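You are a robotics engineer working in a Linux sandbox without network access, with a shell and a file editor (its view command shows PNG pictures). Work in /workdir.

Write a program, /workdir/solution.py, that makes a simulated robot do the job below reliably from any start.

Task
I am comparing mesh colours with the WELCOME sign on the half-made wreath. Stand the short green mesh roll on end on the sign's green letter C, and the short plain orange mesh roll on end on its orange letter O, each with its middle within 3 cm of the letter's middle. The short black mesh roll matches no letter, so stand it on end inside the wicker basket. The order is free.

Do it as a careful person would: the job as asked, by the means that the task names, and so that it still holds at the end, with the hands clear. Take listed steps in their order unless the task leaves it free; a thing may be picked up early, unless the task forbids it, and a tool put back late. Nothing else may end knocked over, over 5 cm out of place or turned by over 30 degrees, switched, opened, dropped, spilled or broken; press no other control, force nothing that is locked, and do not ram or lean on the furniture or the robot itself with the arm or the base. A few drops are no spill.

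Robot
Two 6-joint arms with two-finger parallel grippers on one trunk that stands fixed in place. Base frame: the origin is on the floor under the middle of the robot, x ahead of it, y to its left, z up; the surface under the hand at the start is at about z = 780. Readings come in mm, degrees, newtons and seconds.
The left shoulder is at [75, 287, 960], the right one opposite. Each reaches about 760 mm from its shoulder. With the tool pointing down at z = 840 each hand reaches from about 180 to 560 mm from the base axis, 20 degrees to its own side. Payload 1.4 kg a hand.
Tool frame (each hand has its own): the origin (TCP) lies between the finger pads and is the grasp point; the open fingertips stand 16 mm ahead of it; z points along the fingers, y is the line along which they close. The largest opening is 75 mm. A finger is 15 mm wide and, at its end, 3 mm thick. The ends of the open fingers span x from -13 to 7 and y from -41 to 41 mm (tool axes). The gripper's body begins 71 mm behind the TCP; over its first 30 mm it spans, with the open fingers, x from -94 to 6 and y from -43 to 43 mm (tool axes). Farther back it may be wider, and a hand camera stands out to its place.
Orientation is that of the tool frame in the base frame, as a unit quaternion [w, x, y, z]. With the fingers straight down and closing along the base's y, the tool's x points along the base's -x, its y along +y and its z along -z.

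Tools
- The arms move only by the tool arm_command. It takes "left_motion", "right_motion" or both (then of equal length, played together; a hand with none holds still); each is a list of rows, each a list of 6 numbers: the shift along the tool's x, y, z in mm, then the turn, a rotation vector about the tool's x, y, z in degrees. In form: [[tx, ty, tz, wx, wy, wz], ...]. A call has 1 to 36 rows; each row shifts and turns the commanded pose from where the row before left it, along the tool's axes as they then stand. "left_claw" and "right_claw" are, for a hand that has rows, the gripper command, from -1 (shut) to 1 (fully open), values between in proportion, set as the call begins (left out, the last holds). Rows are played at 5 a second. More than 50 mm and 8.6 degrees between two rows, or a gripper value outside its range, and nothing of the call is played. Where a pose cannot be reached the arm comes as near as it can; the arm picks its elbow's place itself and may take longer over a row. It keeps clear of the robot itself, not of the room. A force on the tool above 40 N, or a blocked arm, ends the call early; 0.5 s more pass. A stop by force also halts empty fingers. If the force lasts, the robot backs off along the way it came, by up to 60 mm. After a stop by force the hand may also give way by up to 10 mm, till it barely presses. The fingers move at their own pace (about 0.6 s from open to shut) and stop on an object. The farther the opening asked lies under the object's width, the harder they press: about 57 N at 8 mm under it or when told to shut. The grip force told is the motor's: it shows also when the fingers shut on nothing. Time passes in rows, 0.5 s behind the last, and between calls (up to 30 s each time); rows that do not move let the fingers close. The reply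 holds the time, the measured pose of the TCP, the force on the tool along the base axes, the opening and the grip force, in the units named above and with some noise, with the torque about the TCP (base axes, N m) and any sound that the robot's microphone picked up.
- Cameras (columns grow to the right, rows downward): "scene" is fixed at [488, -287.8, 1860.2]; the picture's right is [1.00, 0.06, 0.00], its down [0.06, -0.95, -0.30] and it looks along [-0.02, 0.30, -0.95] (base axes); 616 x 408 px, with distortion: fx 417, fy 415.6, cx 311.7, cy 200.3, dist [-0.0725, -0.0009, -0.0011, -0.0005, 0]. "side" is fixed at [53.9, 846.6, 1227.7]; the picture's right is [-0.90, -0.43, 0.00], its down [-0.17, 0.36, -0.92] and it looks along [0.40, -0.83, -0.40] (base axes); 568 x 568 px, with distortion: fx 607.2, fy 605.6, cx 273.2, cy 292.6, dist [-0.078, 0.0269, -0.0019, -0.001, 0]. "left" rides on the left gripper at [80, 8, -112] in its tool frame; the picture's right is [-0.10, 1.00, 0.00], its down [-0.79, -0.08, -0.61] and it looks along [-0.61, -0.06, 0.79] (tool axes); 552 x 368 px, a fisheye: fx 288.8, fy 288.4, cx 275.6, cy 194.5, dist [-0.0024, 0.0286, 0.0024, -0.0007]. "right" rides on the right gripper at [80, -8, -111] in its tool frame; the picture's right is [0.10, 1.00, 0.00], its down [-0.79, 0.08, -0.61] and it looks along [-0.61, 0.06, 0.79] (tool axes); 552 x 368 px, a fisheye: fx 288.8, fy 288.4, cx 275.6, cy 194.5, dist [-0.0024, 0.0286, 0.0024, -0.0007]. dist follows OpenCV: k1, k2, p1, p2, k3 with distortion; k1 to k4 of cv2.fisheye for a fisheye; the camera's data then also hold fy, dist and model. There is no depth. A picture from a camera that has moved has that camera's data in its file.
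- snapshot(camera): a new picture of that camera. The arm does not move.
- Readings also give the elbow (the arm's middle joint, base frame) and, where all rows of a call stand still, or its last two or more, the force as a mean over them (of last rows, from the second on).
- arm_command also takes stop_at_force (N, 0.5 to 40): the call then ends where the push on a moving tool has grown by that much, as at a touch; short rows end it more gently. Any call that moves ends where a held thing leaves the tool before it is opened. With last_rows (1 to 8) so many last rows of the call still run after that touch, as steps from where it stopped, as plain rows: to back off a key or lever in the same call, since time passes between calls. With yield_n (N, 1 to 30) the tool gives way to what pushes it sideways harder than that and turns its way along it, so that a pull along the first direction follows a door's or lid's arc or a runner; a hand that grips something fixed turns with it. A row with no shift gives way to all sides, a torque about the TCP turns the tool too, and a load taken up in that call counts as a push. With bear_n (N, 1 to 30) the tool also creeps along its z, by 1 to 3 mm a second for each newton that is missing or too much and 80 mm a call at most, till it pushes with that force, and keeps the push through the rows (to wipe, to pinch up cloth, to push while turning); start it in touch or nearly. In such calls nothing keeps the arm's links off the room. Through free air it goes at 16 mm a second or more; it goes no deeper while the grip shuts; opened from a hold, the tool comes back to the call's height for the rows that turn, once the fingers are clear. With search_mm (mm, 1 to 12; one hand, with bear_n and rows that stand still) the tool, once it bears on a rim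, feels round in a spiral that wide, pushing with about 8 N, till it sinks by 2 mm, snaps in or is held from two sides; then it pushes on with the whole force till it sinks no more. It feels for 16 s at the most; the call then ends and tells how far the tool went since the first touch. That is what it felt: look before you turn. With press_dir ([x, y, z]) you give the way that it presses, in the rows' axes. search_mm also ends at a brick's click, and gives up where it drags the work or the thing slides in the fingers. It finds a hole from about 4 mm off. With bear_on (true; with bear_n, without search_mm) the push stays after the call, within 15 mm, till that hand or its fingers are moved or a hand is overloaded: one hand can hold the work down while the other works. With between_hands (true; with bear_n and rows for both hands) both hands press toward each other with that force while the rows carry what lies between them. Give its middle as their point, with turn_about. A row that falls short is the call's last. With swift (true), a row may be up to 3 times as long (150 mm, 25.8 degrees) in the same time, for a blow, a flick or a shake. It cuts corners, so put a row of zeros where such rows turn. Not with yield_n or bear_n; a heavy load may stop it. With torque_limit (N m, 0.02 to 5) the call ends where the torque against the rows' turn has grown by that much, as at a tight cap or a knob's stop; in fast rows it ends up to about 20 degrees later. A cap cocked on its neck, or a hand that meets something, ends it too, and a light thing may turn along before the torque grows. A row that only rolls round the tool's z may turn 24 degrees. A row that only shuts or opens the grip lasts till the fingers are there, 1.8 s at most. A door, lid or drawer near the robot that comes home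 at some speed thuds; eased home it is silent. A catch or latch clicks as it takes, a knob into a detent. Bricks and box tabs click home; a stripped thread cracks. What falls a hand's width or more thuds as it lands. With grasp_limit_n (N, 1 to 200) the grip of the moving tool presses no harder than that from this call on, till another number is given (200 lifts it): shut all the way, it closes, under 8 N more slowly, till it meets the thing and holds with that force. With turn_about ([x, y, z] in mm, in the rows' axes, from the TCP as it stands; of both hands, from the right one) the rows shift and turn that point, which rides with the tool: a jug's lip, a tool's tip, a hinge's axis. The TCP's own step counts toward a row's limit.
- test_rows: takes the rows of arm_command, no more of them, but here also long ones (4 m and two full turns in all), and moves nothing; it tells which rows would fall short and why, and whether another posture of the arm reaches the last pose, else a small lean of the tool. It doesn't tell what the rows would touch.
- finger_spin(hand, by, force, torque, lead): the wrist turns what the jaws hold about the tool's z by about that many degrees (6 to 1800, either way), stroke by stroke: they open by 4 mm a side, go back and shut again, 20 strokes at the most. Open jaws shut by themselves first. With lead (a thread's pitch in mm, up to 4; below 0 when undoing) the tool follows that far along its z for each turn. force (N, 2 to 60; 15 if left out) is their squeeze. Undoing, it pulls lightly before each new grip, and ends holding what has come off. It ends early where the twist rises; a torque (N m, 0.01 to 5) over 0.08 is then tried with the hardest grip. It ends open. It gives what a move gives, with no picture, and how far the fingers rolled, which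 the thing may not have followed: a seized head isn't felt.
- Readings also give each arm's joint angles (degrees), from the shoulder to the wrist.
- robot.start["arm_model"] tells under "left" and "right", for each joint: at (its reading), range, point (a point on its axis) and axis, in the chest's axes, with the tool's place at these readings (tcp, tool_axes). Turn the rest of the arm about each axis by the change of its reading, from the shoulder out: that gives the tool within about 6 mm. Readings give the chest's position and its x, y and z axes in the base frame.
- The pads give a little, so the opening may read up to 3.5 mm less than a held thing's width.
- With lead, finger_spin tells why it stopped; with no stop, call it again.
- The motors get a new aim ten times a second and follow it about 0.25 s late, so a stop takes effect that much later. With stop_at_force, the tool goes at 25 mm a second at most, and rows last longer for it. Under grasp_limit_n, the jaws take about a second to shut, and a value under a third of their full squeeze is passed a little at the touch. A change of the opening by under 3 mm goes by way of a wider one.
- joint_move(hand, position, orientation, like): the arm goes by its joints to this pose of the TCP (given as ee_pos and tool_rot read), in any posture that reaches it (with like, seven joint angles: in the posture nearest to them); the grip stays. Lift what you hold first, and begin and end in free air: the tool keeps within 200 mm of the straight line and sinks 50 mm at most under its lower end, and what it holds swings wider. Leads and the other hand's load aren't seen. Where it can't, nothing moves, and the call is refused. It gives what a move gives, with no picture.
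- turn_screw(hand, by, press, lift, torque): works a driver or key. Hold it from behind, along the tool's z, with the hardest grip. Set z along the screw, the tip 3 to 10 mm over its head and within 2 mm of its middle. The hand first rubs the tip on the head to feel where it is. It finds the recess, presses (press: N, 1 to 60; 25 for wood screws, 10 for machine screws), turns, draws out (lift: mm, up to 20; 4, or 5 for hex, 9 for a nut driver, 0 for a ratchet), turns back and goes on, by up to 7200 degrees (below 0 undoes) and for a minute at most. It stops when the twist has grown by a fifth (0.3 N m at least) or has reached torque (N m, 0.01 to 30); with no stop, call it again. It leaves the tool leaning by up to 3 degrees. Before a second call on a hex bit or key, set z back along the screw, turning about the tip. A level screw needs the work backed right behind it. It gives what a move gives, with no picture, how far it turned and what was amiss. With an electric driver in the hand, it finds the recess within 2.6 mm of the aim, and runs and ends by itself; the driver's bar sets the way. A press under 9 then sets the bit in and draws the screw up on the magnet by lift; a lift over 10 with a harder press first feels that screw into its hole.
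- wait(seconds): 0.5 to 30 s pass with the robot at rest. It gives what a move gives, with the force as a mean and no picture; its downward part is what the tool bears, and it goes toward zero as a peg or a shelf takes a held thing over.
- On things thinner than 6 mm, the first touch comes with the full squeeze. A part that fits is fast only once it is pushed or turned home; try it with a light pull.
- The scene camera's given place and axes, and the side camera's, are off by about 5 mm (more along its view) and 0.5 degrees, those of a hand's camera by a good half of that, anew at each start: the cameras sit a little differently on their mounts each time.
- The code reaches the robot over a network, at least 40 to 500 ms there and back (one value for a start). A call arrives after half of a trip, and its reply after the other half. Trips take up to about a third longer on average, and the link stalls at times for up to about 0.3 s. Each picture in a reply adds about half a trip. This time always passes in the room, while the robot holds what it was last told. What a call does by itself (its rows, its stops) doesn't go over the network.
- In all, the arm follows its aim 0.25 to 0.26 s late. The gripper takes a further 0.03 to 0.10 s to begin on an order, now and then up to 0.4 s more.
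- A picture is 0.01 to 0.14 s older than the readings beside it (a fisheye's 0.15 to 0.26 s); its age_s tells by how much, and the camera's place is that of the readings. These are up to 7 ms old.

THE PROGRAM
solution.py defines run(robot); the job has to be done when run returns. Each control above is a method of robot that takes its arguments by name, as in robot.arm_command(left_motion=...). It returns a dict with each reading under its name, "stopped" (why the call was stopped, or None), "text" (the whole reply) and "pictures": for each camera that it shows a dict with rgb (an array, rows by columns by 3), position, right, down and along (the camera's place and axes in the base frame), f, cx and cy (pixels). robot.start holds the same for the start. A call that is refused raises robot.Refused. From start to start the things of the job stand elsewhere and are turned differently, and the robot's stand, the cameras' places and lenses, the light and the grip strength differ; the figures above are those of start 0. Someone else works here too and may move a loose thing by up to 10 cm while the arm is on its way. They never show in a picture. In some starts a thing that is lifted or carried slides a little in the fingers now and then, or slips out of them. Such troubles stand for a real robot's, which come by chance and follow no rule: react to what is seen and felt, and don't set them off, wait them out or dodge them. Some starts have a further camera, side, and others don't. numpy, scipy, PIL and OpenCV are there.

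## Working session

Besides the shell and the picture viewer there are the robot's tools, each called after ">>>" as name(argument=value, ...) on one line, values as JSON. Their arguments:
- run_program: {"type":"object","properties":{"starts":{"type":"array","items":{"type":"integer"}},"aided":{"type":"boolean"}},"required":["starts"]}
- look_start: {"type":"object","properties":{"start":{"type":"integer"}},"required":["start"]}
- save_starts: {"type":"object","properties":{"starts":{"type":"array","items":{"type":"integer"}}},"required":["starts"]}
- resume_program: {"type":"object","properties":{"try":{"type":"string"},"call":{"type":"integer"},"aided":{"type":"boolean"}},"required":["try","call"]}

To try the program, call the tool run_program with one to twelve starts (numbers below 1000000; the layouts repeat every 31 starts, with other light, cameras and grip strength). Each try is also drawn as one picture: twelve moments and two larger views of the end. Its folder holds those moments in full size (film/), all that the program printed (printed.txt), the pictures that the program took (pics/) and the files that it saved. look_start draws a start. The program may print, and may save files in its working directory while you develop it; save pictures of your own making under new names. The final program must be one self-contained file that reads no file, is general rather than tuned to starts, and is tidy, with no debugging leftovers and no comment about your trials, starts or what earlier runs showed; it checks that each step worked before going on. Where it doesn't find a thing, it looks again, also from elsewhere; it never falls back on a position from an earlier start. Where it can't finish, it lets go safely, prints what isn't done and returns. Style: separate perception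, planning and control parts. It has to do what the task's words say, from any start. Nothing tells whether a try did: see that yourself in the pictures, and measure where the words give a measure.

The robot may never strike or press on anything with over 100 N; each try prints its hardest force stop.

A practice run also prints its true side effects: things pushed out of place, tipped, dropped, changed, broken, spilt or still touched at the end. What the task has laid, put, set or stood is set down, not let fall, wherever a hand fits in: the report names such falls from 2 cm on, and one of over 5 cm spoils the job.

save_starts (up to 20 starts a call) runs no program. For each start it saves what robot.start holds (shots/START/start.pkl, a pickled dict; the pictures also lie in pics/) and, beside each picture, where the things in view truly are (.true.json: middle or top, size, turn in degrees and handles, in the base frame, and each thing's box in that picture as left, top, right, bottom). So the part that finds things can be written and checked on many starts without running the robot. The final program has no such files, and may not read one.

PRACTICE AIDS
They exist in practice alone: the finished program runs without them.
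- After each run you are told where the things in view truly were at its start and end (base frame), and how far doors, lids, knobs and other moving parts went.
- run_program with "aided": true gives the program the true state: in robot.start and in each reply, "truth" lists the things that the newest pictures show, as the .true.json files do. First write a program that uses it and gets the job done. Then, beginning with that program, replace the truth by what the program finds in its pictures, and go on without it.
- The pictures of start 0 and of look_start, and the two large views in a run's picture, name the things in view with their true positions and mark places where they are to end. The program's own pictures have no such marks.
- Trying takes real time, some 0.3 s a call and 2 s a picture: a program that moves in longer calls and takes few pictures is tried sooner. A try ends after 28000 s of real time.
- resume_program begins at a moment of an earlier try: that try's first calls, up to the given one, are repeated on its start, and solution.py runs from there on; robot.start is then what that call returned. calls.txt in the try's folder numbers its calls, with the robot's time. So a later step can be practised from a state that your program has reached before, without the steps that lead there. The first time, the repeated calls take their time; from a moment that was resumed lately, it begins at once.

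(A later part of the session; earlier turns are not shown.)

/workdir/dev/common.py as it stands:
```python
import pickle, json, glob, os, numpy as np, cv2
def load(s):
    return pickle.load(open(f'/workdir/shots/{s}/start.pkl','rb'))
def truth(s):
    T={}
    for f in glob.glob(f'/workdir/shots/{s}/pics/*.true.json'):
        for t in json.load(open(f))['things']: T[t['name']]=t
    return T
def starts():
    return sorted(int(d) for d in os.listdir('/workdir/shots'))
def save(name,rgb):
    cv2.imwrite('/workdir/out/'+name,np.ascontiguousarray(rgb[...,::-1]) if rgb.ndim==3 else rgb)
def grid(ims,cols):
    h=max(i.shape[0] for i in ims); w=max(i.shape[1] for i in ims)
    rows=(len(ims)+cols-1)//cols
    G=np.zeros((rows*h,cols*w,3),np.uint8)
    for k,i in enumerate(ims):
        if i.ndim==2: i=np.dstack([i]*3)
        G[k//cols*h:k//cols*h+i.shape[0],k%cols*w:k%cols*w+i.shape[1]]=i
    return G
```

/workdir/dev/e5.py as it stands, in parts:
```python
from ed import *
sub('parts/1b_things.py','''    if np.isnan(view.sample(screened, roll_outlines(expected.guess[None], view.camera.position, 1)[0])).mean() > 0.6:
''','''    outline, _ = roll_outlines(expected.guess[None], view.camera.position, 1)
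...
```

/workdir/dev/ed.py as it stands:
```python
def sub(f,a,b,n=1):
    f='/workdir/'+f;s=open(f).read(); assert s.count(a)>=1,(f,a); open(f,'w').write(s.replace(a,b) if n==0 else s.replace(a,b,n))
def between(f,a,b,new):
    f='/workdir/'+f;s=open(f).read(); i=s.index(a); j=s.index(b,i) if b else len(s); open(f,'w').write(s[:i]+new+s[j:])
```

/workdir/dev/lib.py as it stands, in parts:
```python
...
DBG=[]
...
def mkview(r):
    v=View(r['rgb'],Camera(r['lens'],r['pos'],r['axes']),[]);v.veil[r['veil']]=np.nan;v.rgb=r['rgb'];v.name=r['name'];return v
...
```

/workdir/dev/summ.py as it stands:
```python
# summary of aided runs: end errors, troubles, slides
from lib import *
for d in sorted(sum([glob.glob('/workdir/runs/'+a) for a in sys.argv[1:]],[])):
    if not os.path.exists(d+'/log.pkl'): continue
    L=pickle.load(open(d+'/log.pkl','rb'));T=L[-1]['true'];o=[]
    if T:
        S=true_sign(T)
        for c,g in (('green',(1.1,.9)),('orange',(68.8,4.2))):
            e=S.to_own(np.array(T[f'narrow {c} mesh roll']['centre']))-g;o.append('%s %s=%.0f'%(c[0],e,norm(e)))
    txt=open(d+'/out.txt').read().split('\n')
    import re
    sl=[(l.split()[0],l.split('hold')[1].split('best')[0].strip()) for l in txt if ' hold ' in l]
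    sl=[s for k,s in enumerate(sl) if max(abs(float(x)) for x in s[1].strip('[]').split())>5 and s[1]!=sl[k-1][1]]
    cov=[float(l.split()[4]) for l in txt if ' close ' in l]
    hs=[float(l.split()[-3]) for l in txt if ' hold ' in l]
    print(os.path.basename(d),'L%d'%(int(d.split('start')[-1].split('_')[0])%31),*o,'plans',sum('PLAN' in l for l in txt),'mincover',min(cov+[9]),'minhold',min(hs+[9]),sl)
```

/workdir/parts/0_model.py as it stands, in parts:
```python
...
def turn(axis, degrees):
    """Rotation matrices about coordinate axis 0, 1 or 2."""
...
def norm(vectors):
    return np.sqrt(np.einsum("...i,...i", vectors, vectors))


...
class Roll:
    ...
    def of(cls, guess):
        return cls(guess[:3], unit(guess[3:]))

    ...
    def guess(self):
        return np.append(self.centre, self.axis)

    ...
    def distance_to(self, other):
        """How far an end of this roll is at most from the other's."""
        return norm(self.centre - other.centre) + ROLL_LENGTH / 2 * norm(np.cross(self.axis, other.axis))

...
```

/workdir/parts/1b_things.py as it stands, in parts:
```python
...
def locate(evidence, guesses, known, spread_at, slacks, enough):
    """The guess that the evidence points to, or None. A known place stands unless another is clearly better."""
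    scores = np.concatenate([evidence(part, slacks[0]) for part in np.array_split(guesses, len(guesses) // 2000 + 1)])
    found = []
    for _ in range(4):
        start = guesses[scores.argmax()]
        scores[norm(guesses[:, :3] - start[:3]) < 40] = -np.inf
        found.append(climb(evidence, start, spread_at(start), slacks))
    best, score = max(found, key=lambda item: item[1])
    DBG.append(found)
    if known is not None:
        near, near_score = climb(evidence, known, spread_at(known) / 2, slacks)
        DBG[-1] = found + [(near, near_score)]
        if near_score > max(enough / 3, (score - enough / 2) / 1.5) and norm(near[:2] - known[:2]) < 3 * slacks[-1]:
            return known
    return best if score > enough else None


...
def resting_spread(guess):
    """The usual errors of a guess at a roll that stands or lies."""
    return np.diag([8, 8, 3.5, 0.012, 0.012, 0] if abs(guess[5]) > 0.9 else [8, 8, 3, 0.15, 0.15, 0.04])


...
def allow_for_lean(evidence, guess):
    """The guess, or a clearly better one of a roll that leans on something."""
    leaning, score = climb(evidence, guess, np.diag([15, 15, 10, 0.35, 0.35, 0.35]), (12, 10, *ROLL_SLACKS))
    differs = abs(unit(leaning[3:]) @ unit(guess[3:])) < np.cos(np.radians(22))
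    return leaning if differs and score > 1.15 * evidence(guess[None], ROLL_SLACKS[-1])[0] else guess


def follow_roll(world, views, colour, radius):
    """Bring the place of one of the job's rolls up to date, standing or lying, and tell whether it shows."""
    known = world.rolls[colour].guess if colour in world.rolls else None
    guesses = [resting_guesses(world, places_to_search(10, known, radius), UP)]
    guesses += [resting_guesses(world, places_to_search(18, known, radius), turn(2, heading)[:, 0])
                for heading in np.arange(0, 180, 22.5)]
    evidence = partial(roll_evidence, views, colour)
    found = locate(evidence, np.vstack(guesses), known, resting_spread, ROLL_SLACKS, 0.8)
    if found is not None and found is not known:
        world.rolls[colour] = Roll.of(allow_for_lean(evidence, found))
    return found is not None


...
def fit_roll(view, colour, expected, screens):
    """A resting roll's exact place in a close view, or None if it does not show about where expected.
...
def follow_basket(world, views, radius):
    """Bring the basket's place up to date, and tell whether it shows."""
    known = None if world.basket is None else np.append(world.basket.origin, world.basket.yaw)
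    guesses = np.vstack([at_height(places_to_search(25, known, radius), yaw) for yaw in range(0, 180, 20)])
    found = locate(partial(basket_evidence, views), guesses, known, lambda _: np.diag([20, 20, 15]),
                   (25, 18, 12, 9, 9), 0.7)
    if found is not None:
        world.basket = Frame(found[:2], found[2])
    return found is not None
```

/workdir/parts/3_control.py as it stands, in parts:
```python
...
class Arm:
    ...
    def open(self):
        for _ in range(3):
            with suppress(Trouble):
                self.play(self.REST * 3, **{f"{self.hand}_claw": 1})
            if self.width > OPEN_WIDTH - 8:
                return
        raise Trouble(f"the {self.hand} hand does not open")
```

>>> run_program(starts=[300,301,302,303,304,305,306,307,308,309,310,311])

```text
start 300: the program ran to its end; ended at 328 s after 187 calls; force stops 0; side effects: none; picture: runs/020_start300/film.png
truly, at the start (base frame, mm): narrow black mesh roll middle [340.0, -101.0, 850.0], turned -109.0 degrees; basket top [461.0, 159.0, 789.0], turned 23.0 degrees; narrow green mesh roll middle [386.0, -180.0, 850.0], turned -90.0 degrees; welcome sign middle [813.0, -178.0, 801.0], turned -84.0 degrees; narrow orange mesh roll middle [473.0, -262.0, 850.0], turned 56.0 degrees; sign face top [824.0, -299.0, 803.0], turned -85.0 degrees; curl basket middle [461.0, 159.0, 826.0], turned 23.0 degrees; narrow white mesh roll middle [386.0, -550.0, 850.0], turned -90.0 degrees
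truly, at the end (base frame, mm): narrow black mesh roll middle [461.0, 159.0, 859.0], turned -74.0 degrees; basket top [461.0, 159.0, 789.0], turned 23.0 degrees; narrow green mesh roll middle [816.0, -169.0, 873.0], turned -138.0 degrees; welcome sign middle [813.0, -178.0, 801.0], turned -84.0 degrees; narrow orange mesh roll middle [826.0, -252.0, 873.0], turned 26.0 degrees; sign face top [824.0, -299.0, 803.0], turned -85.0 degrees; narrow white mesh roll middle [386.0, -550.0, 850.0], turned -90.0 degrees; curl basket middle [461.0, 159.0, 826.0], turned 23.0 degrees
Done: all three rolls stand in their places.
cpu 140 s, 82 pictures

start 301: the program ran to its end; ended at 335 s after 194 calls; force stops 0; side effects: none; picture: runs/020_start301/film.png
truly, at the start (base frame, mm): narrow black mesh roll middle [488.0, -83.0, 850.0], turned -14.0 degrees; basket top [459.0, 229.0, 789.0], turned 162.0 degrees; narrow green mesh roll middle [457.0, -179.0, 850.0], turned 102.0 degrees; welcome sign middle [813.0, -178.0, 801.0], turned -84.0 degrees; narrow orange mesh roll middle [360.0, -433.0, 850.0], turned -174.0 degrees; sign face top [824.0, -299.0, 803.0], turned -85.0 degrees; narrow white mesh roll middle [367.0, -550.0, 850.0], turned -90.0 degrees; curl basket middle [459.0, 229.0, 826.0], turned 162.0 degrees
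truly, at the end (base frame, mm): narrow black mesh roll middle [457.0, 226.0, 859.0], turned 52.0 degrees; basket top [459.0, 229.0, 789.0], turned 162.0 degrees; narrow green mesh roll middle [803.0, -167.0, 873.0], turned 98.0 degrees; welcome sign middle [813.0, -178.0, 801.0], turned -84.0 degrees; narrow orange mesh roll middle [817.0, -253.0, 873.0], turned -174.0 degrees; sign face top [824.0, -299.0, 803.0], turned -85.0 degrees; narrow white mesh roll middle [367.0, -550.0, 850.0], turned -90.0 degrees; curl basket middle [459.0, 229.0, 826.0], turned 162.0 degrees
Done: all three rolls stand in their places.
cpu 142 s, 82 pictures

start 302: the program ran to its end; ended at 365 s after 192 calls; force stops 0; side effects: none; picture: runs/020_start302/film.png
truly, at the start (base frame, mm): narrow black mesh roll middle [336.0, 142.0, 850.0], turned -16.0 degrees; basket top [321.0, 468.0, 788.0], turned 1.0 degrees; narrow green mesh roll middle [258.0, 110.0, 850.0], turned -5.0 degrees; welcome sign middle [713.0, 22.0, 801.0], turned -84.0 degrees; narrow orange mesh roll middle [410.0, -75.0, 850.0], turned 110.0 degrees; sign face top [724.0, -99.0, 803.0], turned -85.0 degrees; narrow white mesh roll middle [335.0, -296.0, 850.0], turned -90.0 degrees; curl basket middle [321.0, 468.0, 825.0], turned 1.0 degrees
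truly, at the end (base frame, mm): narrow black mesh roll middle [323.0, 464.0, 858.0], turned 8.0 degrees; narrow green mesh roll middle [715.0, 31.0, 873.0], turned 61.0 degrees; welcome sign middle [713.0, 22.0, 801.0], turned -84.0 degrees; narrow orange mesh roll middle [719.0, -51.0, 873.0], turned 92.0 degrees; sign face top [724.0, -99.0, 803.0], turned -85.0 degrees; narrow white mesh roll middle [335.0, -296.0, 850.0], turned -90.0 degrees; curl basket middle [321.0, 468.0, 825.0], turned 1.0 degrees
Done: all three rolls stand in their places.
cpu 151 s, 82 pictures

start 303: the program ran to its end; ended at 611 s after 423 calls; force stops 0; side effects: narrow roll tipped; basket was pushed out of place; picture: runs/020_start303/film.png
truly, at the start (base frame, mm): narrow black mesh roll middle [384.0, -331.0, 850.0], turned -116.0 degrees; basket top [411.0, -124.0, 788.0], turned -107.0 degrees; narrow green mesh roll middle [385.0, -438.0, 850.0], turned -90.0 degrees; welcome sign middle [763.0, -328.0, 801.0], turned -84.0 degrees; narrow orange mesh roll middle [306.0, -597.0, 850.0], turned 132.0 degrees; sign face top [775.0, -449.0, 803.0], turned -85.0 degrees; flat striped mesh piece middle [612.0, 350.0, 782.0], its own corners [[517.0, 477.0, 787.0], [517.0, 223.0, 790.0], [707.0, 223.0, 790.0], [707.0, 477.0, 787.0]], 100% lying open; narrow white mesh roll middle [385.0, -808.0, 850.0], turned -90.0 degrees
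truly, at the end (base frame, mm): narrow black mesh roll middle [432.0, -33.0, 858.0], turned 64.0 degrees; basket top [439.0, -36.0, 788.0], turned -96.0 degrees; narrow green mesh roll middle [758.0, -323.0, 873.0], turned -90.0 degrees; welcome sign middle [763.0, -328.0, 801.0], turned -84.0 degrees; narrow orange mesh roll middle [767.0, -400.0, 873.0], turned -179.0 degrees; sign face top [774.0, -449.0, 803.0], turned -85.0 degrees
Trying again to set the black roll down: nothing to stand the roll on was felt.
Trying again to set the black roll down: nothing to stand the roll on was felt.
Trying again to set the black roll down: nothing to stand the roll on was felt.
Trying again to set the black roll down: it does not rest as planned.
Trying again to set the black roll down: nothing to stand the roll on was felt.
While moving the black roll: it could not be brought to rest.
Done: all three rolls stand in their places.
cpu 220 s, 159 pictures

start 304: the program ran to its end; ended at 467 s after 200 calls; force stops 0; side effects: none; picture: runs/020_start304/film.png
truly, at the start (base frame, mm): narrow black mesh roll middle [482.0, -15.0, 850.0], turned 57.0 degrees; basket top [429.0, 171.0, 789.0], turned 176.0 degrees; narrow green mesh roll middle [492.0, -138.0, 850.0], turned -42.0 degrees; welcome sign middle [763.0, 22.0, 801.0], turned -84.0 degrees; narrow orange mesh roll middle [385.0, -202.0, 850.0], turned -90.0 degrees; sign face top [775.0, -99.0, 803.0], turned -85.0 degrees; curl basket middle [429.0, 171.0, 826.0], turned 176.0 degrees; narrow white mesh roll middle [385.0, -432.0, 850.0], turned -90.0 degrees
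truly, at the end (base frame, mm): narrow black mesh roll middle [431.0, 168.0, 859.0], turned 75.0 degrees; basket top [429.0, 171.0, 789.0], turned 176.0 degrees; narrow green mesh roll middle [765.0, 21.0, 873.0], turned -31.0 degrees; welcome sign middle [763.0, 22.0, 801.0], turned -84.0 degrees; narrow orange mesh roll middle [766.0, -52.0, 873.0], turned -65.0 degrees; sign face top [775.0, -99.0, 803.0], turned -85.0 degrees; narrow white mesh roll middle [385.0, -432.0, 850.0], turned -90.0 degrees; curl basket middle [429.0, 171.0, 826.0], turned 176.0 degrees
Done: all three rolls stand in their places.
cpu 151 s, 88 pictures

start 305: the program ran to its end; ended at 350 s after 188 calls; force stops 0; side effects: none; picture: runs/020_start305/film.png
truly, at the start (base frame, mm): narrow black mesh roll middle [450.0, 49.0, 850.0], turned -84.0 degrees; basket top [335.0, 270.0, 788.0], turned -53.0 degrees; narrow green mesh roll middle [453.0, -116.0, 851.0], turned -71.0 degrees; welcome sign middle [713.0, -78.0, 801.0], turned -84.0 degrees; narrow orange mesh roll middle [431.0, -329.0, 850.0], turned -3.0 degrees; sign face top [725.0, -199.0, 803.0], turned -85.0 degrees; narrow white mesh roll middle [367.0, -450.0, 850.0], turned -90.0 degrees; curl basket middle [335.0, 270.0, 825.0], turned -53.0 degrees; flat striped mesh piece middle [562.0, 600.0, 782.0], its own corners [[467.0, 727.0, 787.0], [467.0, 473.0, 790.0], [657.0, 473.0, 790.0], [657.0, 727.0, 787.0]], 100% lying open
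truly, at the end (base frame, mm): narrow black mesh roll middle [332.0, 264.0, 858.0], turned -54.0 degrees; basket top [335.0, 270.0, 788.0], turned -53.0 degrees; narrow green mesh roll middle [709.0, -69.0, 873.0], turned -70.0 degrees; welcome sign middle [713.0, -78.0, 801.0], turned -84.0 degrees; narrow orange mesh roll middle [719.0, -153.0, 873.0], turned 27.0 degrees; sign face top [725.0, -199.0, 803.0], turned -85.0 degrees; narrow white mesh roll middle [367.0, -450.0, 850.0], turned -90.0 degrees; curl basket middle [335.0, 270.0, 825.0], turned -53.0 degrees
Done: all three rolls stand in their places.
cpu 141 s, 82 pictures

start 306: the program ran to its end; ended at 429 s after 197 calls; force stops 0; side effects: none; picture: runs/020_start306/film.png
truly, at the start (base frame, mm): narrow black mesh roll middle [327.0, 129.0, 850.0], turned -93.0 degrees; basket top [374.0, 496.0, 788.0], turned 106.0 degrees; narrow green mesh roll middle [306.0, 54.0, 850.0], turned 176.0 degrees; welcome sign middle [763.0, 22.0, 801.0], turned -84.0 degrees; narrow orange mesh roll middle [384.0, -70.0, 850.0], turned -78.0 degrees; sign face top [774.0, -99.0, 803.0], turned -85.0 degrees; narrow white mesh roll middle [385.0, -258.0, 850.0], turned -90.0 degrees; curl basket middle [374.0, 496.0, 825.0], turned 106.0 degrees
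truly, at the end (base frame, mm): narrow black mesh roll middle [368.0, 493.0, 858.0], turned 33.0 degrees; basket top [374.0, 496.0, 788.0], turned 106.0 degrees; narrow green mesh roll middle [760.0, 35.0, 873.0], turned -153.0 degrees; welcome sign middle [763.0, 22.0, 801.0], turned -84.0 degrees; narrow orange mesh roll middle [758.0, -54.0, 873.0], turned -97.0 degrees; sign face top [774.0, -99.0, 803.0], turned -85.0 degrees; narrow white mesh roll middle [385.0, -258.0, 850.0], turned -90.0 degrees; curl basket middle [374.0, 496.0, 825.0], turned 106.0 degrees
Done: all three rolls stand in their places.
cpu 154 s, 88 pictures

start 307: the program ran to its end; ended at 356 s after 188 calls; force stops 0; side effects: none; picture: runs/020_start307/film.png
truly, at the start (base frame, mm): narrow black mesh roll middle [357.0, 18.0, 850.0], turned 67.0 degrees; basket top [441.0, 232.0, 789.0], turned -78.0 degrees; narrow green mesh roll middle [287.0, -110.0, 850.0], turned -76.0 degrees; welcome sign middle [763.0, -128.0, 801.0], turned -84.0 degrees; narrow orange mesh roll middle [504.0, -170.0, 850.0], turned -5.0 degrees; sign face top [774.0, -249.0, 803.0], turned -85.0 degrees; narrow white mesh roll middle [385.0, -402.0, 850.0], turned -90.0 degrees; curl basket middle [441.0, 232.0, 826.0], turned -78.0 degrees; flat striped mesh piece middle [612.0, 550.0, 782.0], its own corners [[517.0, 677.0, 787.0], [517.0, 423.0, 790.0], [707.0, 423.0, 790.0], [708.0, 677.0, 787.0]], 100% lying open
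truly, at the end (base frame, mm): narrow black mesh roll middle [437.0, 227.0, 859.0], turned 103.0 degrees; basket top [441.0, 232.0, 789.0], turned -78.0 degrees; narrow green mesh roll middle [755.0, -115.0, 873.0], turned -172.0 degrees; welcome sign middle [763.0, -128.0, 801.0], turned -84.0 degrees; narrow orange mesh roll middle [773.0, -201.0, 873.0], turned -11.0 degrees; sign face top [774.0, -249.0, 803.0], turned -85.0 degrees; narrow white mesh roll middle [385.0, -402.0, 850.0], turned -90.0 degrees; curl basket middle [441.0, 232.0, 826.0], turned -78.0 degrees
Done: all three rolls stand in their places.
cpu 139 s, 82 pictures

start 308: the program ran to its end; ended at 379 s after 189 calls; force stops 0; side effects: none; picture: runs/020_start308/film.png
truly, at the start (base frame, mm): narrow black mesh roll middle [346.0, 254.0, 850.0], turned -9.0 degrees; basket top [419.0, 531.0, 788.0], turned 46.0 degrees; narrow green mesh roll middle [528.0, 274.0, 850.0], turned 126.0 degrees; welcome sign middle [813.0, 222.0, 801.0], turned -84.0 degrees; narrow orange mesh roll middle [405.0, 48.0, 850.0], turned 89.0 degrees; sign face top [825.0, 101.0, 803.0], turned -85.0 degrees; narrow white mesh roll middle [435.0, -208.0, 850.0], turned -90.0 degrees; curl basket middle [419.0, 531.0, 825.0], turned 46.0 degrees; small bowl middle [710.0, -430.0, 801.0], turned -90.0 degrees; sponge middle [730.0, -590.0, 796.0]
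truly, at the end (base frame, mm): narrow black mesh roll middle [421.0, 532.0, 858.0], turned 33.0 degrees; narrow green mesh roll middle [809.0, 234.0, 873.0], turned 127.0 degrees; welcome sign middle [813.0, 222.0, 801.0], turned -84.0 degrees; narrow orange mesh roll middle [809.0, 147.0, 873.0], turned 113.0 degrees; sign face top [825.0, 101.0, 803.0], turned -85.0 degrees; narrow white mesh roll middle [435.0, -208.0, 850.0], turned -90.0 degrees; curl basket middle [419.0, 531.0, 825.0], turned 46.0 degrees
Done: all three rolls stand in their places.
cpu 141 s, 82 pictures

start 309: the program ran to its end; ended at 382 s after 188 calls; force stops 0; side effects: none; picture: runs/020_start309/film.png
truly, at the start (base frame, mm): narrow black mesh roll middle [493.0, 86.0, 850.0], turned 41.0 degrees; basket top [704.0, 245.0, 788.0], turned 135.0 degrees; narrow green mesh roll middle [389.0, 64.0, 850.0], turned -135.0 degrees; welcome sign middle [732.0, -276.0, 801.0], turned -129.0 degrees; narrow orange mesh roll middle [343.0, -63.0, 850.0], turned -9.0 degrees; sign face top [654.0, -370.0, 803.0], turned -130.0 degrees; narrow white mesh roll middle [414.0, -197.0, 850.0], turned -135.0 degrees
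truly, at the end (base frame, mm): narrow black mesh roll middle [700.0, 242.0, 858.0], turned 59.0 degrees; basket top [704.0, 245.0, 788.0], turned 135.0 degrees; narrow green mesh roll middle [741.0, -266.0, 873.0], turned -129.0 degrees; welcome sign middle [732.0, -276.0, 801.0], turned -129.0 degrees; narrow orange mesh roll middle [687.0, -336.0, 873.0], turned -33.0 degrees; sign face top [654.0, -370.0, 803.0], turned -130.0 degrees; narrow white mesh roll middle [414.0, -197.0, 850.0], turned -135.0 degrees
Done: all three rolls stand in their places.
cpu 150 s, 82 pictures

start 310: the program ran to its end; ended at 334 s after 191 calls; force stops 0; side effects: none; picture: runs/020_start310/film.png
truly, at the start (base frame, mm): narrow black mesh roll middle [447.0, -10.0, 850.0], turned -52.0 degrees; basket top [383.0, 313.0, 788.0], turned 109.0 degrees; narrow green mesh roll middle [390.0, -92.0, 850.0], turned 89.0 degrees; welcome sign middle [763.0, -28.0, 801.0], turned -84.0 degrees; narrow orange mesh roll middle [461.0, -304.0, 850.0], turned 127.0 degrees; sign face top [775.0, -149.0, 803.0], turned -85.0 degrees; narrow white mesh roll middle [385.0, -487.0, 850.0], turned -90.0 degrees; curl basket middle [383.0, 313.0, 825.0], turned 109.0 degrees
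truly, at the end (base frame, mm): narrow black mesh roll middle [381.0, 310.0, 858.0], turned -76.0 degrees; basket top [383.0, 313.0, 788.0], turned 109.0 degrees; narrow green mesh roll middle [751.0, -16.0, 873.0], turned 113.0 degrees; welcome sign middle [763.0, -28.0, 801.0], turned -84.0 degrees; narrow orange mesh roll middle [776.0, -101.0, 873.0], turned 136.0 degrees; sign face top [775.0, -149.0, 803.0], turned -85.0 degrees; narrow white mesh roll middle [385.0, -487.0, 850.0], turned -90.0 degrees; curl basket middle [383.0, 313.0, 825.0], turned 109.0 degrees
Done: all three rolls stand in their places.
cpu 141 s, 82 pictures

start 311: the program ran to its end; ended at 397 s after 198 calls; force stops 0; side effects: none; picture: runs/020_start311/film.png
truly, at the start (base frame, mm): narrow black mesh roll middle [547.0, -23.0, 850.0], turned 54.0 degrees; basket top [433.0, 166.0, 788.0], turned -16.0 degrees; narrow green mesh roll middle [422.0, -114.0, 850.0], turned 13.0 degrees; welcome sign middle [813.0, -178.0, 801.0], turned -84.0 degrees; narrow orange mesh roll middle [344.0, -177.0, 850.0], turned 104.0 degrees; sign face top [824.0, -299.0, 803.0], turned -85.0 degrees; curl basket middle [433.0, 166.0, 825.0], turned -16.0 degrees; narrow white mesh roll middle [435.0, -496.0, 850.0], turned -90.0 degrees
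truly, at the end (base frame, mm): narrow black mesh roll middle [432.0, 166.0, 858.0], turned 66.0 degrees; basket top [433.0, 166.0, 788.0], turned -16.0 degrees; narrow green mesh roll middle [809.0, -165.0, 873.0], turned -4.0 degrees; welcome sign middle [813.0, -178.0, 801.0], turned -84.0 degrees; narrow orange mesh roll middle [823.0, -258.0, 873.0], turned 50.0 degrees; sign face top [824.0, -299.0, 803.0], turned -85.0 degrees; narrow white mesh roll middle [435.0, -496.0, 850.0], turned -90.0 degrees; curl basket middle [433.0, 166.0, 825.0], turned -16.0 degrees
Done: all three rolls stand in their places.
cpu 141 s, 88 pictures
```

```bash
cd /workdir && cut -c1-290 runs/020_start303/out.txt | head -48; grep -c PLAN runs/020_*/out.txt; cut -c1-290 runs/020_start304/out.txt | grep -v -e close -e hold
```

```text
47 survey [] green [ 377.4 -441.   843.7] orange [ 299.2 -603.7  844.8] black [ 374.8 -335.4  851.2] white [ 375. -815.  850.] basket [ 401.3 -121.8   72.1] sign [ 758.3 -330.2  -84.4] | 3.4 3.4 / 6.5 6.5 6.4 6.4 / 7.1 2.1 2.4 2.2 / 6.2 2.6 2.7 5.8 / 5.1 1.8 5.0 1.6 / 6.0 0.6
49 PLAN orange right 2.3 [ 296.6 -600.3  884.9  -54.     0.1   26.2] [ 762.2 -403.8  912.   -12.     0.    25. ] True [75.2  1.5]
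55 glance [] green [ 377.4 -441.   843.7] orange [ 299.2 -603.7  844.8] black [ 374.8 -335.4  851.2] white [ 375. -815.  850.] basket [ 401.3 -121.8   72.1] sign [ 758.3 -330.2  -84.4] | 1.4 1.5 / 2.2 2.2 2.2 2.2 2.2 / 3.2 1.0 1.3 1.0 3.2 / 2.0 1.1 1.9 1.2 2.0 / 2.4 1.2 0.9 0.9 2.3 / 2.0 4
57  close pick orange 0.67 moved 9.5 [-3.2 -3.2  6.6] tilt [-0.5  1.   0. ] False
60  close pick orange 0.67 moved 4.8 [3.1 1.5 2.4] tilt [ 0.4 -0.3 -0. ] False
64  close pick orange 0.89 moved 6.1 [-5.6  0.5 -0.5] tilt [-0.3 -0.1  0. ] False
71  hold [0. 0. 0.] best [0. 0. 0.] 1.00 old 1.00
77 glance [] green [ 377.4 -441.   843.7] black [ 384.6 -349.5  860.1] LYING 110 white [ 375. -815.  850.] basket [ 401.3 -121.8   72.1] sign [ 758.3 -330.2  -84.4] | 0.5 0.5 / 2.2 2.2 2.2 2.2 2.2 / 3.1 1.2 1.5 2.4 3.1 / 1.3 1.0 0.8 0.9 1.3 / 2.0 4.2
79  hold [-3.  -1.6 -6.6] best [-3.  -1.6 -6.6] 0.87 old 0.01
81  hold [-3.  -1.6 -6.6] best [-3.4 -1.2 -5.8] 0.87 old 0.87
87 glance [] green [ 377.4 -441.   843.7] black [ 384.6 -349.5  860.1] LYING 110 white [ 375. -815.  850.] basket [ 401.3 -121.8   72.1] sign [ 758.3 -330.2  -84.4] | 0.6 0.6 / 2.2 2.1 2.1 2.2 2.2 / 3.1 1.1 2.3 1.3 3.1 / 1.2 1.0 0.9 0.9 1.7 / 2.0 4.2
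89  hold [-3.  -1.6 -6.6] best [-3.  -1.6 -6.6] 0.87 old 0.87
95  hold [-3.  -1.6 -6.6] best [-3.4 -0.8 -5.2] 0.86 old 0.85
99  close confirm orange 0.73 moved 4.7 [ 3.6 -1.2  1.6] tilt [ 0.1  0.5 -0. ] False
105 survey [] green [ 377.4 -441.   843.7] black [ 384.6 -349.5  860.1] LYING 110 white [ 375. -815.  850.] orange [ 766.2 -404.6  875.6] basket [ 401.3 -121.8   72.1] sign [ 758.3 -330.2  -84.4] | 1.0 1.0 / 2.9 2.9 2.9 2.9 2.9 / 3.1 1.0 1.2 1.0 3.1 / 3.6 3.5 1.4 1.2 3.6 / 2.5 1.3 1.1 0.8 
105 PLAN black right 7.8 [ 373.1 -321.1  886.2  102.1  -11.5  100.7] [ 396.5 -123.4  898.    18.     0.    45. ] True [-242.2 -335. ]
111 glance [] green [ 377.4 -441.   843.7] black [ 384.6 -349.5  860.1] LYING 110 white [ 375. -815.  850.] orange [ 766.2 -404.6  875.6] basket [ 401.3 -121.8   72.1] sign [ 758.3 -330.2  -84.4] | 0.8 0.8 / 2.4 2.4 2.3 2.4 2.3 / 2.7 0.9 1.3 2.7 2.7 / 2.7 1.1 1.0 1.2 2.8 / 2.3 1.7 1.2 1.3 
113  close pick black 0.59 moved 13.5 [-8.2  3.   5.4] tilt [-0.7 -2.1  1.3] False
116  close pick black 0.50 moved 15.2 [-2.   0.9  6.6] tilt [-4.3  0.   5.3] False
120  close pick black 0.63 moved 22.4 [-8.7 -2.5  8.5] tilt [ 4.5  2.7 -6.2] False
127  hold [0. 0. 0.] best [ 0.5  0.  -1.6] 0.95 old 0.90
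133 glance [] green [ 377.4 -441.   843.7] white [ 375. -815.  850.] orange [ 766.2 -404.6  875.6] basket [423.  -34.8  88.5] sign [ 758.3 -330.2  -84.4] | 1.2 1.2 / 2.3 2.3 2.3 2.3 1.7 / 3.5 1.7 1.4 3.1 3.5 / 3.6 1.8 1.2 1.5 3.5 / 2.0 4.2
135  hold [0. 0. 0.] best [ 1.   1.6 -4.4] 0.44 old 0.39
137  hold [0. 0. 0.] best [ 1.4  1.2 -4.4] 0.44 old 0.39
143 glance [] green [ 377.4 -441.   843.7] white [ 375. -815.  850.] orange [ 766.2 -404.6  875.6] basket [423.  -34.8  88.5] sign [ 758.3 -330.2  -84.4] | 0.8 0.8 / 2.0 2.0 2.0 2.0 2.0 / 3.4 1.6 1.4 3.0 3.4 / 2.5 2.5 1.1 0.7 2.5 / 2.0 4.2
145  hold [0. 0. 0.] best [ 2.6  1.8 -8.2] 0.48 old 0.43
Trying again to set the black roll down: nothing to stand the roll on was felt.
160  hold [0. 0. 0.] best [ 1.5 -2.  -3. ] 0.47 old 0.42
166 glance [] green [ 377.4 -441.   843.7] white [ 375. -815.  850.] orange [ 766.2 -404.6  875.6] basket [423.  -34.8  88.5] sign [ 758.3 -330.2  -84.4] | 0.7 0.8 / 2.2 2.2 2.2 2.2 2.2 / 3.5 1.7 1.4 3.4 3.5 / 2.5 2.5 1.1 0.9 2.4 / 2.0 4.2
168  hold [0. 0. 0.] best [  3.6   0.8 -10.2] 0.49 old 0.42
Trying again to set the black roll down: nothing to stand the roll on was felt.
182  hold [0. 0. 0.] best [  9.9  -5.2 -17.4] 0.40 old 0.11
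188 glance [] green [ 377.4 -441.   843.7] white [ 375. -815.  850.] orange [ 766.2 -404.6  875.6] basket [423.  -34.8  88.5] sign [ 758.3 -330.2  -84.4] | 0.8 0.8 / 2.2 2.1 2.1 2.1 2.1 / 3.4 1.6 1.4 2.4 3.4 / 2.5 1.1 2.5 1.0 2.5 / 2.0 4.2
190  hold [0. 0. 0.] best [ 4.5  3.  -6.6] 0.46 old 0.16
Trying again to set the black roll down: nothing to stand the roll on was felt.
203  hold [0. 0. 0.] best [  7.1   6.  -13.8] 0.37 old 0.00
209 glance [] green [ 377.4 -441.   843.7] white [ 375. -815.  850.] orange [ 766.2 -404.6  875.6] basket [423.  -34.8  88.5] sign [ 758.3 -330.2  -84.4] | 0.8 0.8 / 2.2 2.2 2.1 2.2 2.2 / 3.5 1.6 1.5 2.7 3.5 / 2.6 1.1 2.6 0.7 2.6 / 2.0 4.2
211  hold [0. 0. 0.] best [ 4.4  5.6 -4.8] 0.45 old -0.00
224  hold [0. 0. 0.] best [-2.4 -2.2 17.8] 0.36 old 0.07
Trying again to set the black roll down: it does not rest as planned.
227  hold [0. 0. 0.] best [  9.  -1. -15.] 0.39 old -0.03
233 glance [] green [ 377.4 -441.   843.7] white [ 375. -815.  850.] orange [ 766.2 -404.6  875.6] basket [423.  -34.8  88.5] sign [ 758.3 -330.2  -84.4] | 0.7 0.7 / 2.2 2.2 2.2 2.2 2.2 / 4.1 1.4 1.6 2.0 4.0 / 2.7 1.0 1.0 1.0 2.7 / 2.0 4.2
235  hold [-2.6 -4.2 20.2] best [-2.6 -4.2 20.2] 0.52 old 0.12
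237  hold [-2.6 -4.2 20.2] best [-2.6 -4.2 20.2] 0.52 old 0.52
243 glance [] green [ 377.4 -441.   843.7] white [ 375. -815.  850.] orange [ 766.2 -404.6  875.6] basket [423.  -34.8  88.5] sign [ 758.3 -330.2  -84.4] | 1.0 1.1 / 2.3 2.3 2.3 2.3 2.3 / 3.8 1.7 1.4 3.5 3.8 / 3.1 1.9 1.5 1.1 3.1 / 2.0 4.2
245  hold [-2.6 -4.2 20.2] best [-0.4  2.4  9.8] 0.38 old 0.32
Trying again to set the black roll down: nothing to stand the roll on was felt.
While moving the black roll: it could not be brought to rest.
runs/020_start300/out.txt:3
runs/020_start301/out.txt:3
runs/020_start302/out.txt:3
runs/020_start303/out.txt:4
runs/020_start304/out.txt:3
runs/020_start305/out.txt:3
runs/020_start306/out.txt:3
runs/020_start307/out.txt:3
runs/020_start308/out.txt:3
runs/020_start309/out.txt:3
runs/020_start310/out.txt:3
runs/020_start311/out.txt:3
47 survey [] green [ 492.  -141.1  844.2] orange [ 383.9 -203.4  848.8] black [484.6 -18.1 844.4] white [ 380.  -432.5  850. ] basket [429.9 169.5 175.8] sign [765.9  19.2 -84.8] | 4.8 4.6 / 5.8 5.8 5.8 5.1 / 9.2 7.8 3.8 3.8 / 9.1 2.4 2.7 9.1 / 8.0 7.5 2.5 1.5 / 4.8 0.6
49 PLAN black left 2.7 [480.3 -14.7 884.4 -42.    0.4  54.3] [425.3 171.5 898.  -24.    0.   55. ] True [-180.2 -321. ]
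55 glance [] green [ 492.  -141.1  844.2] orange [ 383.9 -203.4  848.8] black [484.6 -18.1 844.4] white [ 380.  -432.5  850. ] basket [429.9 169.5 175.8] sign [765.9  19.2 -84.8] | 2.8 2.9 / 1.7 1.7 1.7 1.7 1.7 / 4.5 1.5 4.4 1.4 4.4 / 4.6 1.4 4.5 1.4 4.6 / 2.4 2.4 0.9 0.5 2.4 / 1.5 3.0
76 glance [] green [ 492.  -141.1  844.2] orange [ 383.9 -203.4  848.8] white [ 380.  -432.5  850. ] basket [429.9 169.5 175.8] sign [765.9  19.2 -84.8] | 2.2 2.2 / 1.9 1.9 1.3 1.9 1.9 / 4.8 1.4 1.6 4.5 4.8 / 4.8 1.5 1.5 4.8 4.8 / 1.0 2.7
97 survey [] green [ 492.  -141.1  844.2] orange [ 383.9 -203.4  848.8] white [ 380.  -432.5  850. ] black [432.7 167.3 856.9] basket [429.9 169.5 175.8] sign [765.9  19.2 -84.8] | 2.8 2.7 / 2.5 2.5 2.5 2.5 2.5 / 4.3 4.2 1.2 1.5 4.3 / 4.4 1.6 4.4 1.5 4.4 / 3.5 3.2 0.8 0.9 3.4 / 1.7 3.8
97 PLAN orange right 4.1 [ 379.8 -202.7  888.9   -6.    -0.5   16.3] [763.  -58.6 912.7  18.    0.1  13. ] True [75.2 -1.5]
103 glance [] green [ 492.  -141.1  844.2] orange [ 383.9 -203.4  848.8] white [ 380.  -432.5  850. ] black [432.7 167.3 856.9] basket [429.9 169.5 175.8] sign [765.9  19.2 -84.8] | 2.1 2.0 / 2.0 2.0 1.9 2.0 1.9 / 4.0 1.6 3.8 1.4 3.9 / 2.8 1.2 1.3 1.3 2.8 / 3.0 1.3 0.9 0.8 2.9 / 1.0 2.7
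125 glance [] green [ 492.  -141.1  844.2] white [ 380.  -432.5  850. ] black [432.7 167.3 856.9] basket [429.9 169.5 175.8] sign [765.9  19.2 -84.8] | 1.0 1.0 / 1.7 1.7 1.7 1.7 1.7 / 2.9 2.7 1.6 1.5 2.9 / 2.8 1.0 1.0 2.5 2.7 / 1.3 3.1
143 survey [] green [ 492.  -141.1  844.2] white [ 380.  -432.5  850. ] black [432.7 167.3 856.9] orange [773.5 -55.4 877.3] basket [429.9 169.5 175.8] sign [765.9  19.2 -84.8] | 1.9 1.8 / 2.5 2.5 2.5 2.0 2.5 / 4.4 4.4 1.4 1.7 4.4 / 3.2 1.5 1.2 2.2 3.2 / 3.5 3.3 0.7 0.4 3.4 / 1.9 4.0
143 PLAN green left 6.7 [ 489.5 -137.7  884.3  -48.    -0.6   16.1] [754.1  33.8 912.7 -30.    0.3  13. ] True [-11.  -3.]
149 glance [] green [ 492.  -141.1  844.2] white [ 380.  -432.5  850. ] black [432.7 167.3 856.9] orange [773.5 -55.4 877.3] basket [429.9 169.5 175.8] sign [765.9  19.2 -84.8] | 1.5 1.5 / 2.0 2.0 2.0 2.0 2.0 / 3.0 2.9 1.4 0.8 3.0 / 3.2 3.3 1.3 3.2 3.2 / 2.3 2.1 0.5 1.0 2.1 / 1.1 2.7
170 glance [] white [ 380.  -432.5  850. ] black [432.7 167.3 856.9] orange [773.5 -55.4 877.3] basket [429.9 169.5 175.8] sign [765.9  19.2 -84.8] | 0.9 0.9 / 1.5 1.4 1.5 1.5 1.5 / 3.0 1.1 2.9 2.8 2.9 / 1.9 0.7 0.3 2.0 1.6 / 1.0 2.7
180 glance [] white [ 380.  -432.5  850. ] black [432.7 167.3 856.9] orange [773.5 -55.4 877.3] basket [429.9 169.5 175.8] sign [765.9  19.2 -84.8] | 0.8 0.8 / 1.4 1.4 1.4 1.0 1.4 / 3.1 1.4 1.5 3.0 2.9 / 1.2 0.7 1.2 0.3 1.2 / 1.0 2.7
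200 survey [] white [ 380.  -432.5  850. ] black [432.7 167.3 856.9] orange [773.5 -55.4 877.3] green [763.2  18.5 871.9] basket [429.9 169.5 175.8] sign [765.9  19.2 -84.8] | 1.5 1.4 / 2.5 2.5 2.5 2.5 2.5 / 3.5 3.5 1.3 3.4 3.3 / 3.2 1.1 1.4 2.3 3.2 / 3.4 3.2 0.5 0.8 3.3 / 1.8 3.9
Done: all three rolls stand in their places.
```

View /workdir/runs/020_start303/film.png

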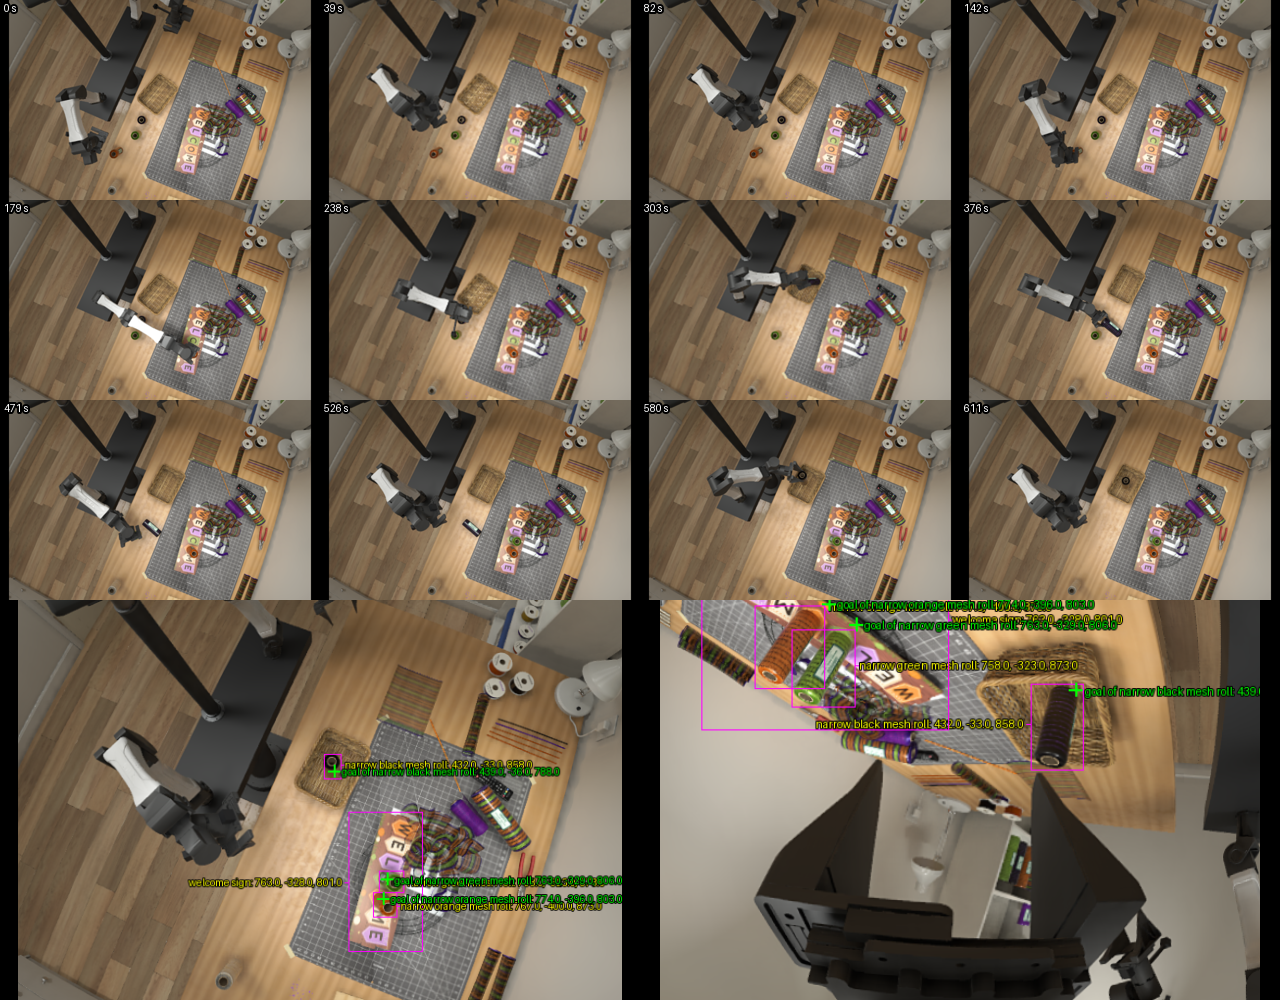

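```bash
cd /workdir/dev && cat > e6.py <<'E'
from ed import *
T='parts/1b_things.py'
sub(T,'''    if found is not None and found is not known:
        world.rolls[colour] = Roll.of(allow_for_lean(evidence, found))
''','''    if found is not None:
        world.rolls[colour] = Roll.of(allow_for_lean(evidence, found) if known is None else found)
''')
sub(T,'''        if near_score > max(enough / 3, (score - enough / 2) / 1.5) and norm(near[:2] - known[:2]) < 3 * slacks[-1]:
''','''        agrees = norm(near[:2] - known[:2]) < 3 * slacks[-1] and norm(near[3:] - known[3:]) < 0.3
        if agrees and near_score > max(enough / 3, (score - enough / 2) / 1.5):
''')
sub(T,'''    """The usual errors of a guess at a roll that stands or lies."""
    return np.diag([8, 8, 3.5, 0.012, 0.012, 0] if abs(guess[5]) > 0.9 else [8, 8, 3, 0.15, 0.15, 0.04])
''','''    """The usual errors of a guess at a roll that stands, leans or lies."""
    rise = abs(guess[5])
    return np.diag([8, 8, 3.5, 0.012, 0.012, 0] if rise > 0.9 else [8, 8, 3 + 5 * rise, 0.15, 0.15, 0.05 + rise / 7])
''')
E
python3 e6.py; cd ..; ./build.sh dev/harness.py; cd dev; cat > jumps.py <<'E'
# jumps of the estimates between looks
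from lib import *
for d in sorted(sum([glob.glob('/workdir/runs/'+a) for a in sys.argv[1:]],[])):
    if not os.path.exists(d+'/log.pkl'): continue
    L=pickle.load(open(d+'/log.pkl','rb'));o=[]
    for i,r in enumerate(L):
        if 'world' not in r: continue
        a,b=r['world_before'],r['world'];k='g' if 'glance' in r['tag'] else 's'
        for c in a['rolls']:
            m=Roll(**a['rolls'][c]).distance_to(Roll(**b['rolls'][c]))
            if m>8: o.append('%d%s %s %.0f'%(i,k,c,m))
        for c in ('sign','basket'):
            if a[c] and norm(a[c]['origin']-b[c]['origin'])>8: o.append('%d%s %s %.0f'%(i,k,c,norm(a[c]['origin']-b[c]['origin'])))
    if o: print(os.path.basename(d),o)
E
python3 jumps.py '016_*' '017_*' '020_*'; python3 summ.py '020_*'
```

```text
1758 solution.py
016_start200 ['115g basket 14']
016_start206 ['188s white 212', '218g white 52', '275g white 138']
016_start208 ['134s white 447', '161g white 70']
016_start210 ['93g basket 13']
017_start212 ['51g basket 46', '131s basket 53']
017_start213 ['94g basket 12']
017_start217 ['89s basket 11']
017_start221 ['167g sign 20']
017_start222 ['116g black 23', '133s black 21']
020_start303 ['77g black 79', '133g basket 90']
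020_start304 ['200s green 15']
020_start306 ['96s orange 17']
020_start300 L21 plans 3 mincover 0.59 minhold 0.84 []
020_start301 L22 plans 3 mincover 0.6 minhold 0.83 []
020_start302 L23 plans 3 mincover 0.48 minhold 0.72 []
020_start303 L24 plans 4 mincover 0.38 minhold 0.3 [('79', '[-3.  -1.6 -6.6]'), ('235', '[-2.6 -4.2 20.2]'), ('333', '[-4.1  1.6 -5.2]')]
020_start304 L25 plans 3 mincover 0.61 minhold 0.8 [('172', '[-0.4 -1.  -5.6]')]
020_start305 L26 plans 3 mincover 0.55 minhold 0.92 []
020_start306 L27 plans 3 mincover 0.53 minhold 0.88 []
020_start307 L28 plans 3 mincover 0.53 minhold 0.87 []
020_start308 L29 plans 3 mincover 0.55 minhold 0.9 []
020_start309 L30 plans 3 mincover 0.58 minhold 0.87 []
020_start310 L0 plans 3 mincover 0.53 minhold 0.66 [('78', '[-0.9 -5.6 -3.8]')]
020_start311 L1 plans 3 mincover 0.61 minhold 0.76 []
```

>>> run_program(starts=[303], aided=true)

```text
start 303: the program ran to its end; ended at 332 s after 201 calls; force stops 0; side effects: none; picture: runs/021_start303/film.png
truly, at the start (base frame, mm): narrow black mesh roll middle [384.0, -331.0, 850.0], turned -116.0 degrees; basket top [411.0, -124.0, 788.0], turned -107.0 degrees; narrow green mesh roll middle [385.0, -438.0, 850.0], turned -90.0 degrees; welcome sign middle [763.0, -328.0, 801.0], turned -84.0 degrees; narrow orange mesh roll middle [306.0, -597.0, 850.0], turned 132.0 degrees; sign face top [775.0, -449.0, 803.0], turned -85.0 degrees; flat striped mesh piece middle [612.0, 350.0, 782.0], its own corners [[517.0, 477.0, 787.0], [517.0, 223.0, 790.0], [707.0, 223.0, 790.0], [707.0, 477.0, 787.0]], 100% lying open; narrow white mesh roll middle [385.0, -808.0, 850.0], turned -90.0 degrees
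truly, at the end (base frame, mm): narrow black mesh roll middle [410.0, -125.0, 858.0], turned -140.0 degrees; basket top [411.0, -124.0, 788.0], turned -107.0 degrees; narrow green mesh roll middle [764.0, -315.0, 873.0], turned -90.0 degrees; welcome sign middle [763.0, -328.0, 801.0], turned -84.0 degrees; narrow orange mesh roll middle [775.0, -400.0, 873.0], turned 179.0 degrees; sign face top [775.0, -449.0, 803.0], turned -85.0 degrees; curl basket middle [411.0, -124.0, 825.0], turned -107.0 degrees
Done: all three rolls stand in their places.
cpu 131 s, 88 pictures
```

```bash
cd /workdir/dev && python3 mkdata.py '016_*' '017_*' && cat > t_mv.py <<'E'
from lib import *
from multiprocessing import Pool
cv2.setNumThreads(1)
C=pickle.load(open('/workdir/out/close2.pkl','rb'))
P=[c for c in C if 'pick' in c['tag']]
H=[P[k] for k in range(1,len(P)-1) if P[k-1]['run']==P[k+1]['run'] and P[k-1]['colour']==P[k]['colour']==P[k+1]['colour']]
def one(k):
    c=H[k];v=mkview(c['view']);rng=np.random.default_rng(k);o=[]
    t=fit_roll(v,c['colour'],Roll.of(c['guess']),[]);c0=DBG[-1]
    for _ in range(6):
        d=rng.uniform(25,100);a=rng.uniform(-180,180)
        e=Roll(t.centre+d*turn(2,a+c['view']['pose'][3])[:,0],t.axis)
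        s=fit_roll(v,c['colour'],e,[])
        o.append((k,c['colour'],d,a,c0,DBG[-1],norm(s.centre-e.centre) if s else -1,norm(s.centre-t.centre) if s else -1))
    return o
t0=time.time();O=sum(Pool(2).map(one,range(len(H))),[]);print(len(H),len(O),time.time()-t0)
print('none',sum(o[6]<0 for o in O),'right',sum(0<=o[7]<8 for o in O),'wrong-rejected',sum(o[7]>=8 and o[6]>25 for o in O))
bad=[o for o in O if o[7]>=8 and o[6]<=25];print('wrong-accepted',len(bad))
for o in bad[:30]: print('%d %s d %.0f a %.0f true %.2f cover %.2f moved %.0f err %.0f'%o)
E
python3 t_mv.py
```

```text
251 284
75 450 41.82263708114624
none 114 right 178 wrong-rejected 72
wrong-accepted 86
0 orange d 70 a 83 true 0.79 cover 0.30 moved 11 err 81
1 black d 63 a 162 true 0.47 cover 0.37 moved 12 err 51
1 black d 66 a -170 true 0.47 cover 0.36 moved 16 err 51
4 black d 85 a -117 true 0.66 cover 0.35 moved 4 err 82
6 black d 99 a 48 true 0.66 cover 0.32 moved 22 err 92
6 black d 76 a -61 true 0.66 cover 0.33 moved 19 err 77
9 black d 90 a -77 true 0.70 cover 0.41 moved 4 err 94
9 black d 70 a 100 true 0.70 cover 0.34 moved 8 err 71
9 black d 61 a -157 true 0.70 cover 0.46 moved 22 err 41
11 orange d 96 a 44 true 0.76 cover 0.33 moved 14 err 108
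13 black d 86 a -86 true 0.80 cover 0.37 moved 16 err 85
15 black d 77 a 114 true 0.57 cover 0.33 moved 13 err 90
15 black d 51 a -164 true 0.57 cover 0.49 moved 22 err 30
15 black d 68 a -127 true 0.57 cover 0.32 moved 23 err 56
15 black d 84 a 124 true 0.57 cover 0.33 moved 10 err 87
19 orange d 84 a 14 true 0.64 cover 0.56 moved 13 err 88
20 green d 73 a -83 true 0.69 cover 0.45 moved 20 err 92
22 green d 52 a -108 true 0.58 cover 0.37 moved 24 err 39
23 green d 77 a 51 true 0.54 cover 0.37 moved 18 err 83
23 green d 40 a -102 true 0.54 cover 0.41 moved 18 err 27
24 green d 50 a -34 true 0.77 cover 0.39 moved 20 err 57
24 green d 68 a 2 true 0.77 cover 0.40 moved 19 err 51
24 green d 81 a 115 true 0.77 cover 0.35 moved 8 err 86
27 black d 95 a 104 true 0.66 cover 0.46 moved 13 err 92
27 black d 55 a -115 true 0.66 cover 0.31 moved 13 err 55
28 orange d 82 a -168 true 0.80 cover 0.40 moved 21 err 100
28 orange d 91 a 162 true 0.80 cover 0.40 moved 19 err 103
31 black d 98 a -71 true 0.69 cover 0.41 moved 21 err 99
32 orange d 98 a 62 true 0.72 cover 0.35 moved 5 err 94
32 orange d 87 a -15 true 0.72 cover 0.38 moved 14 err 93
```

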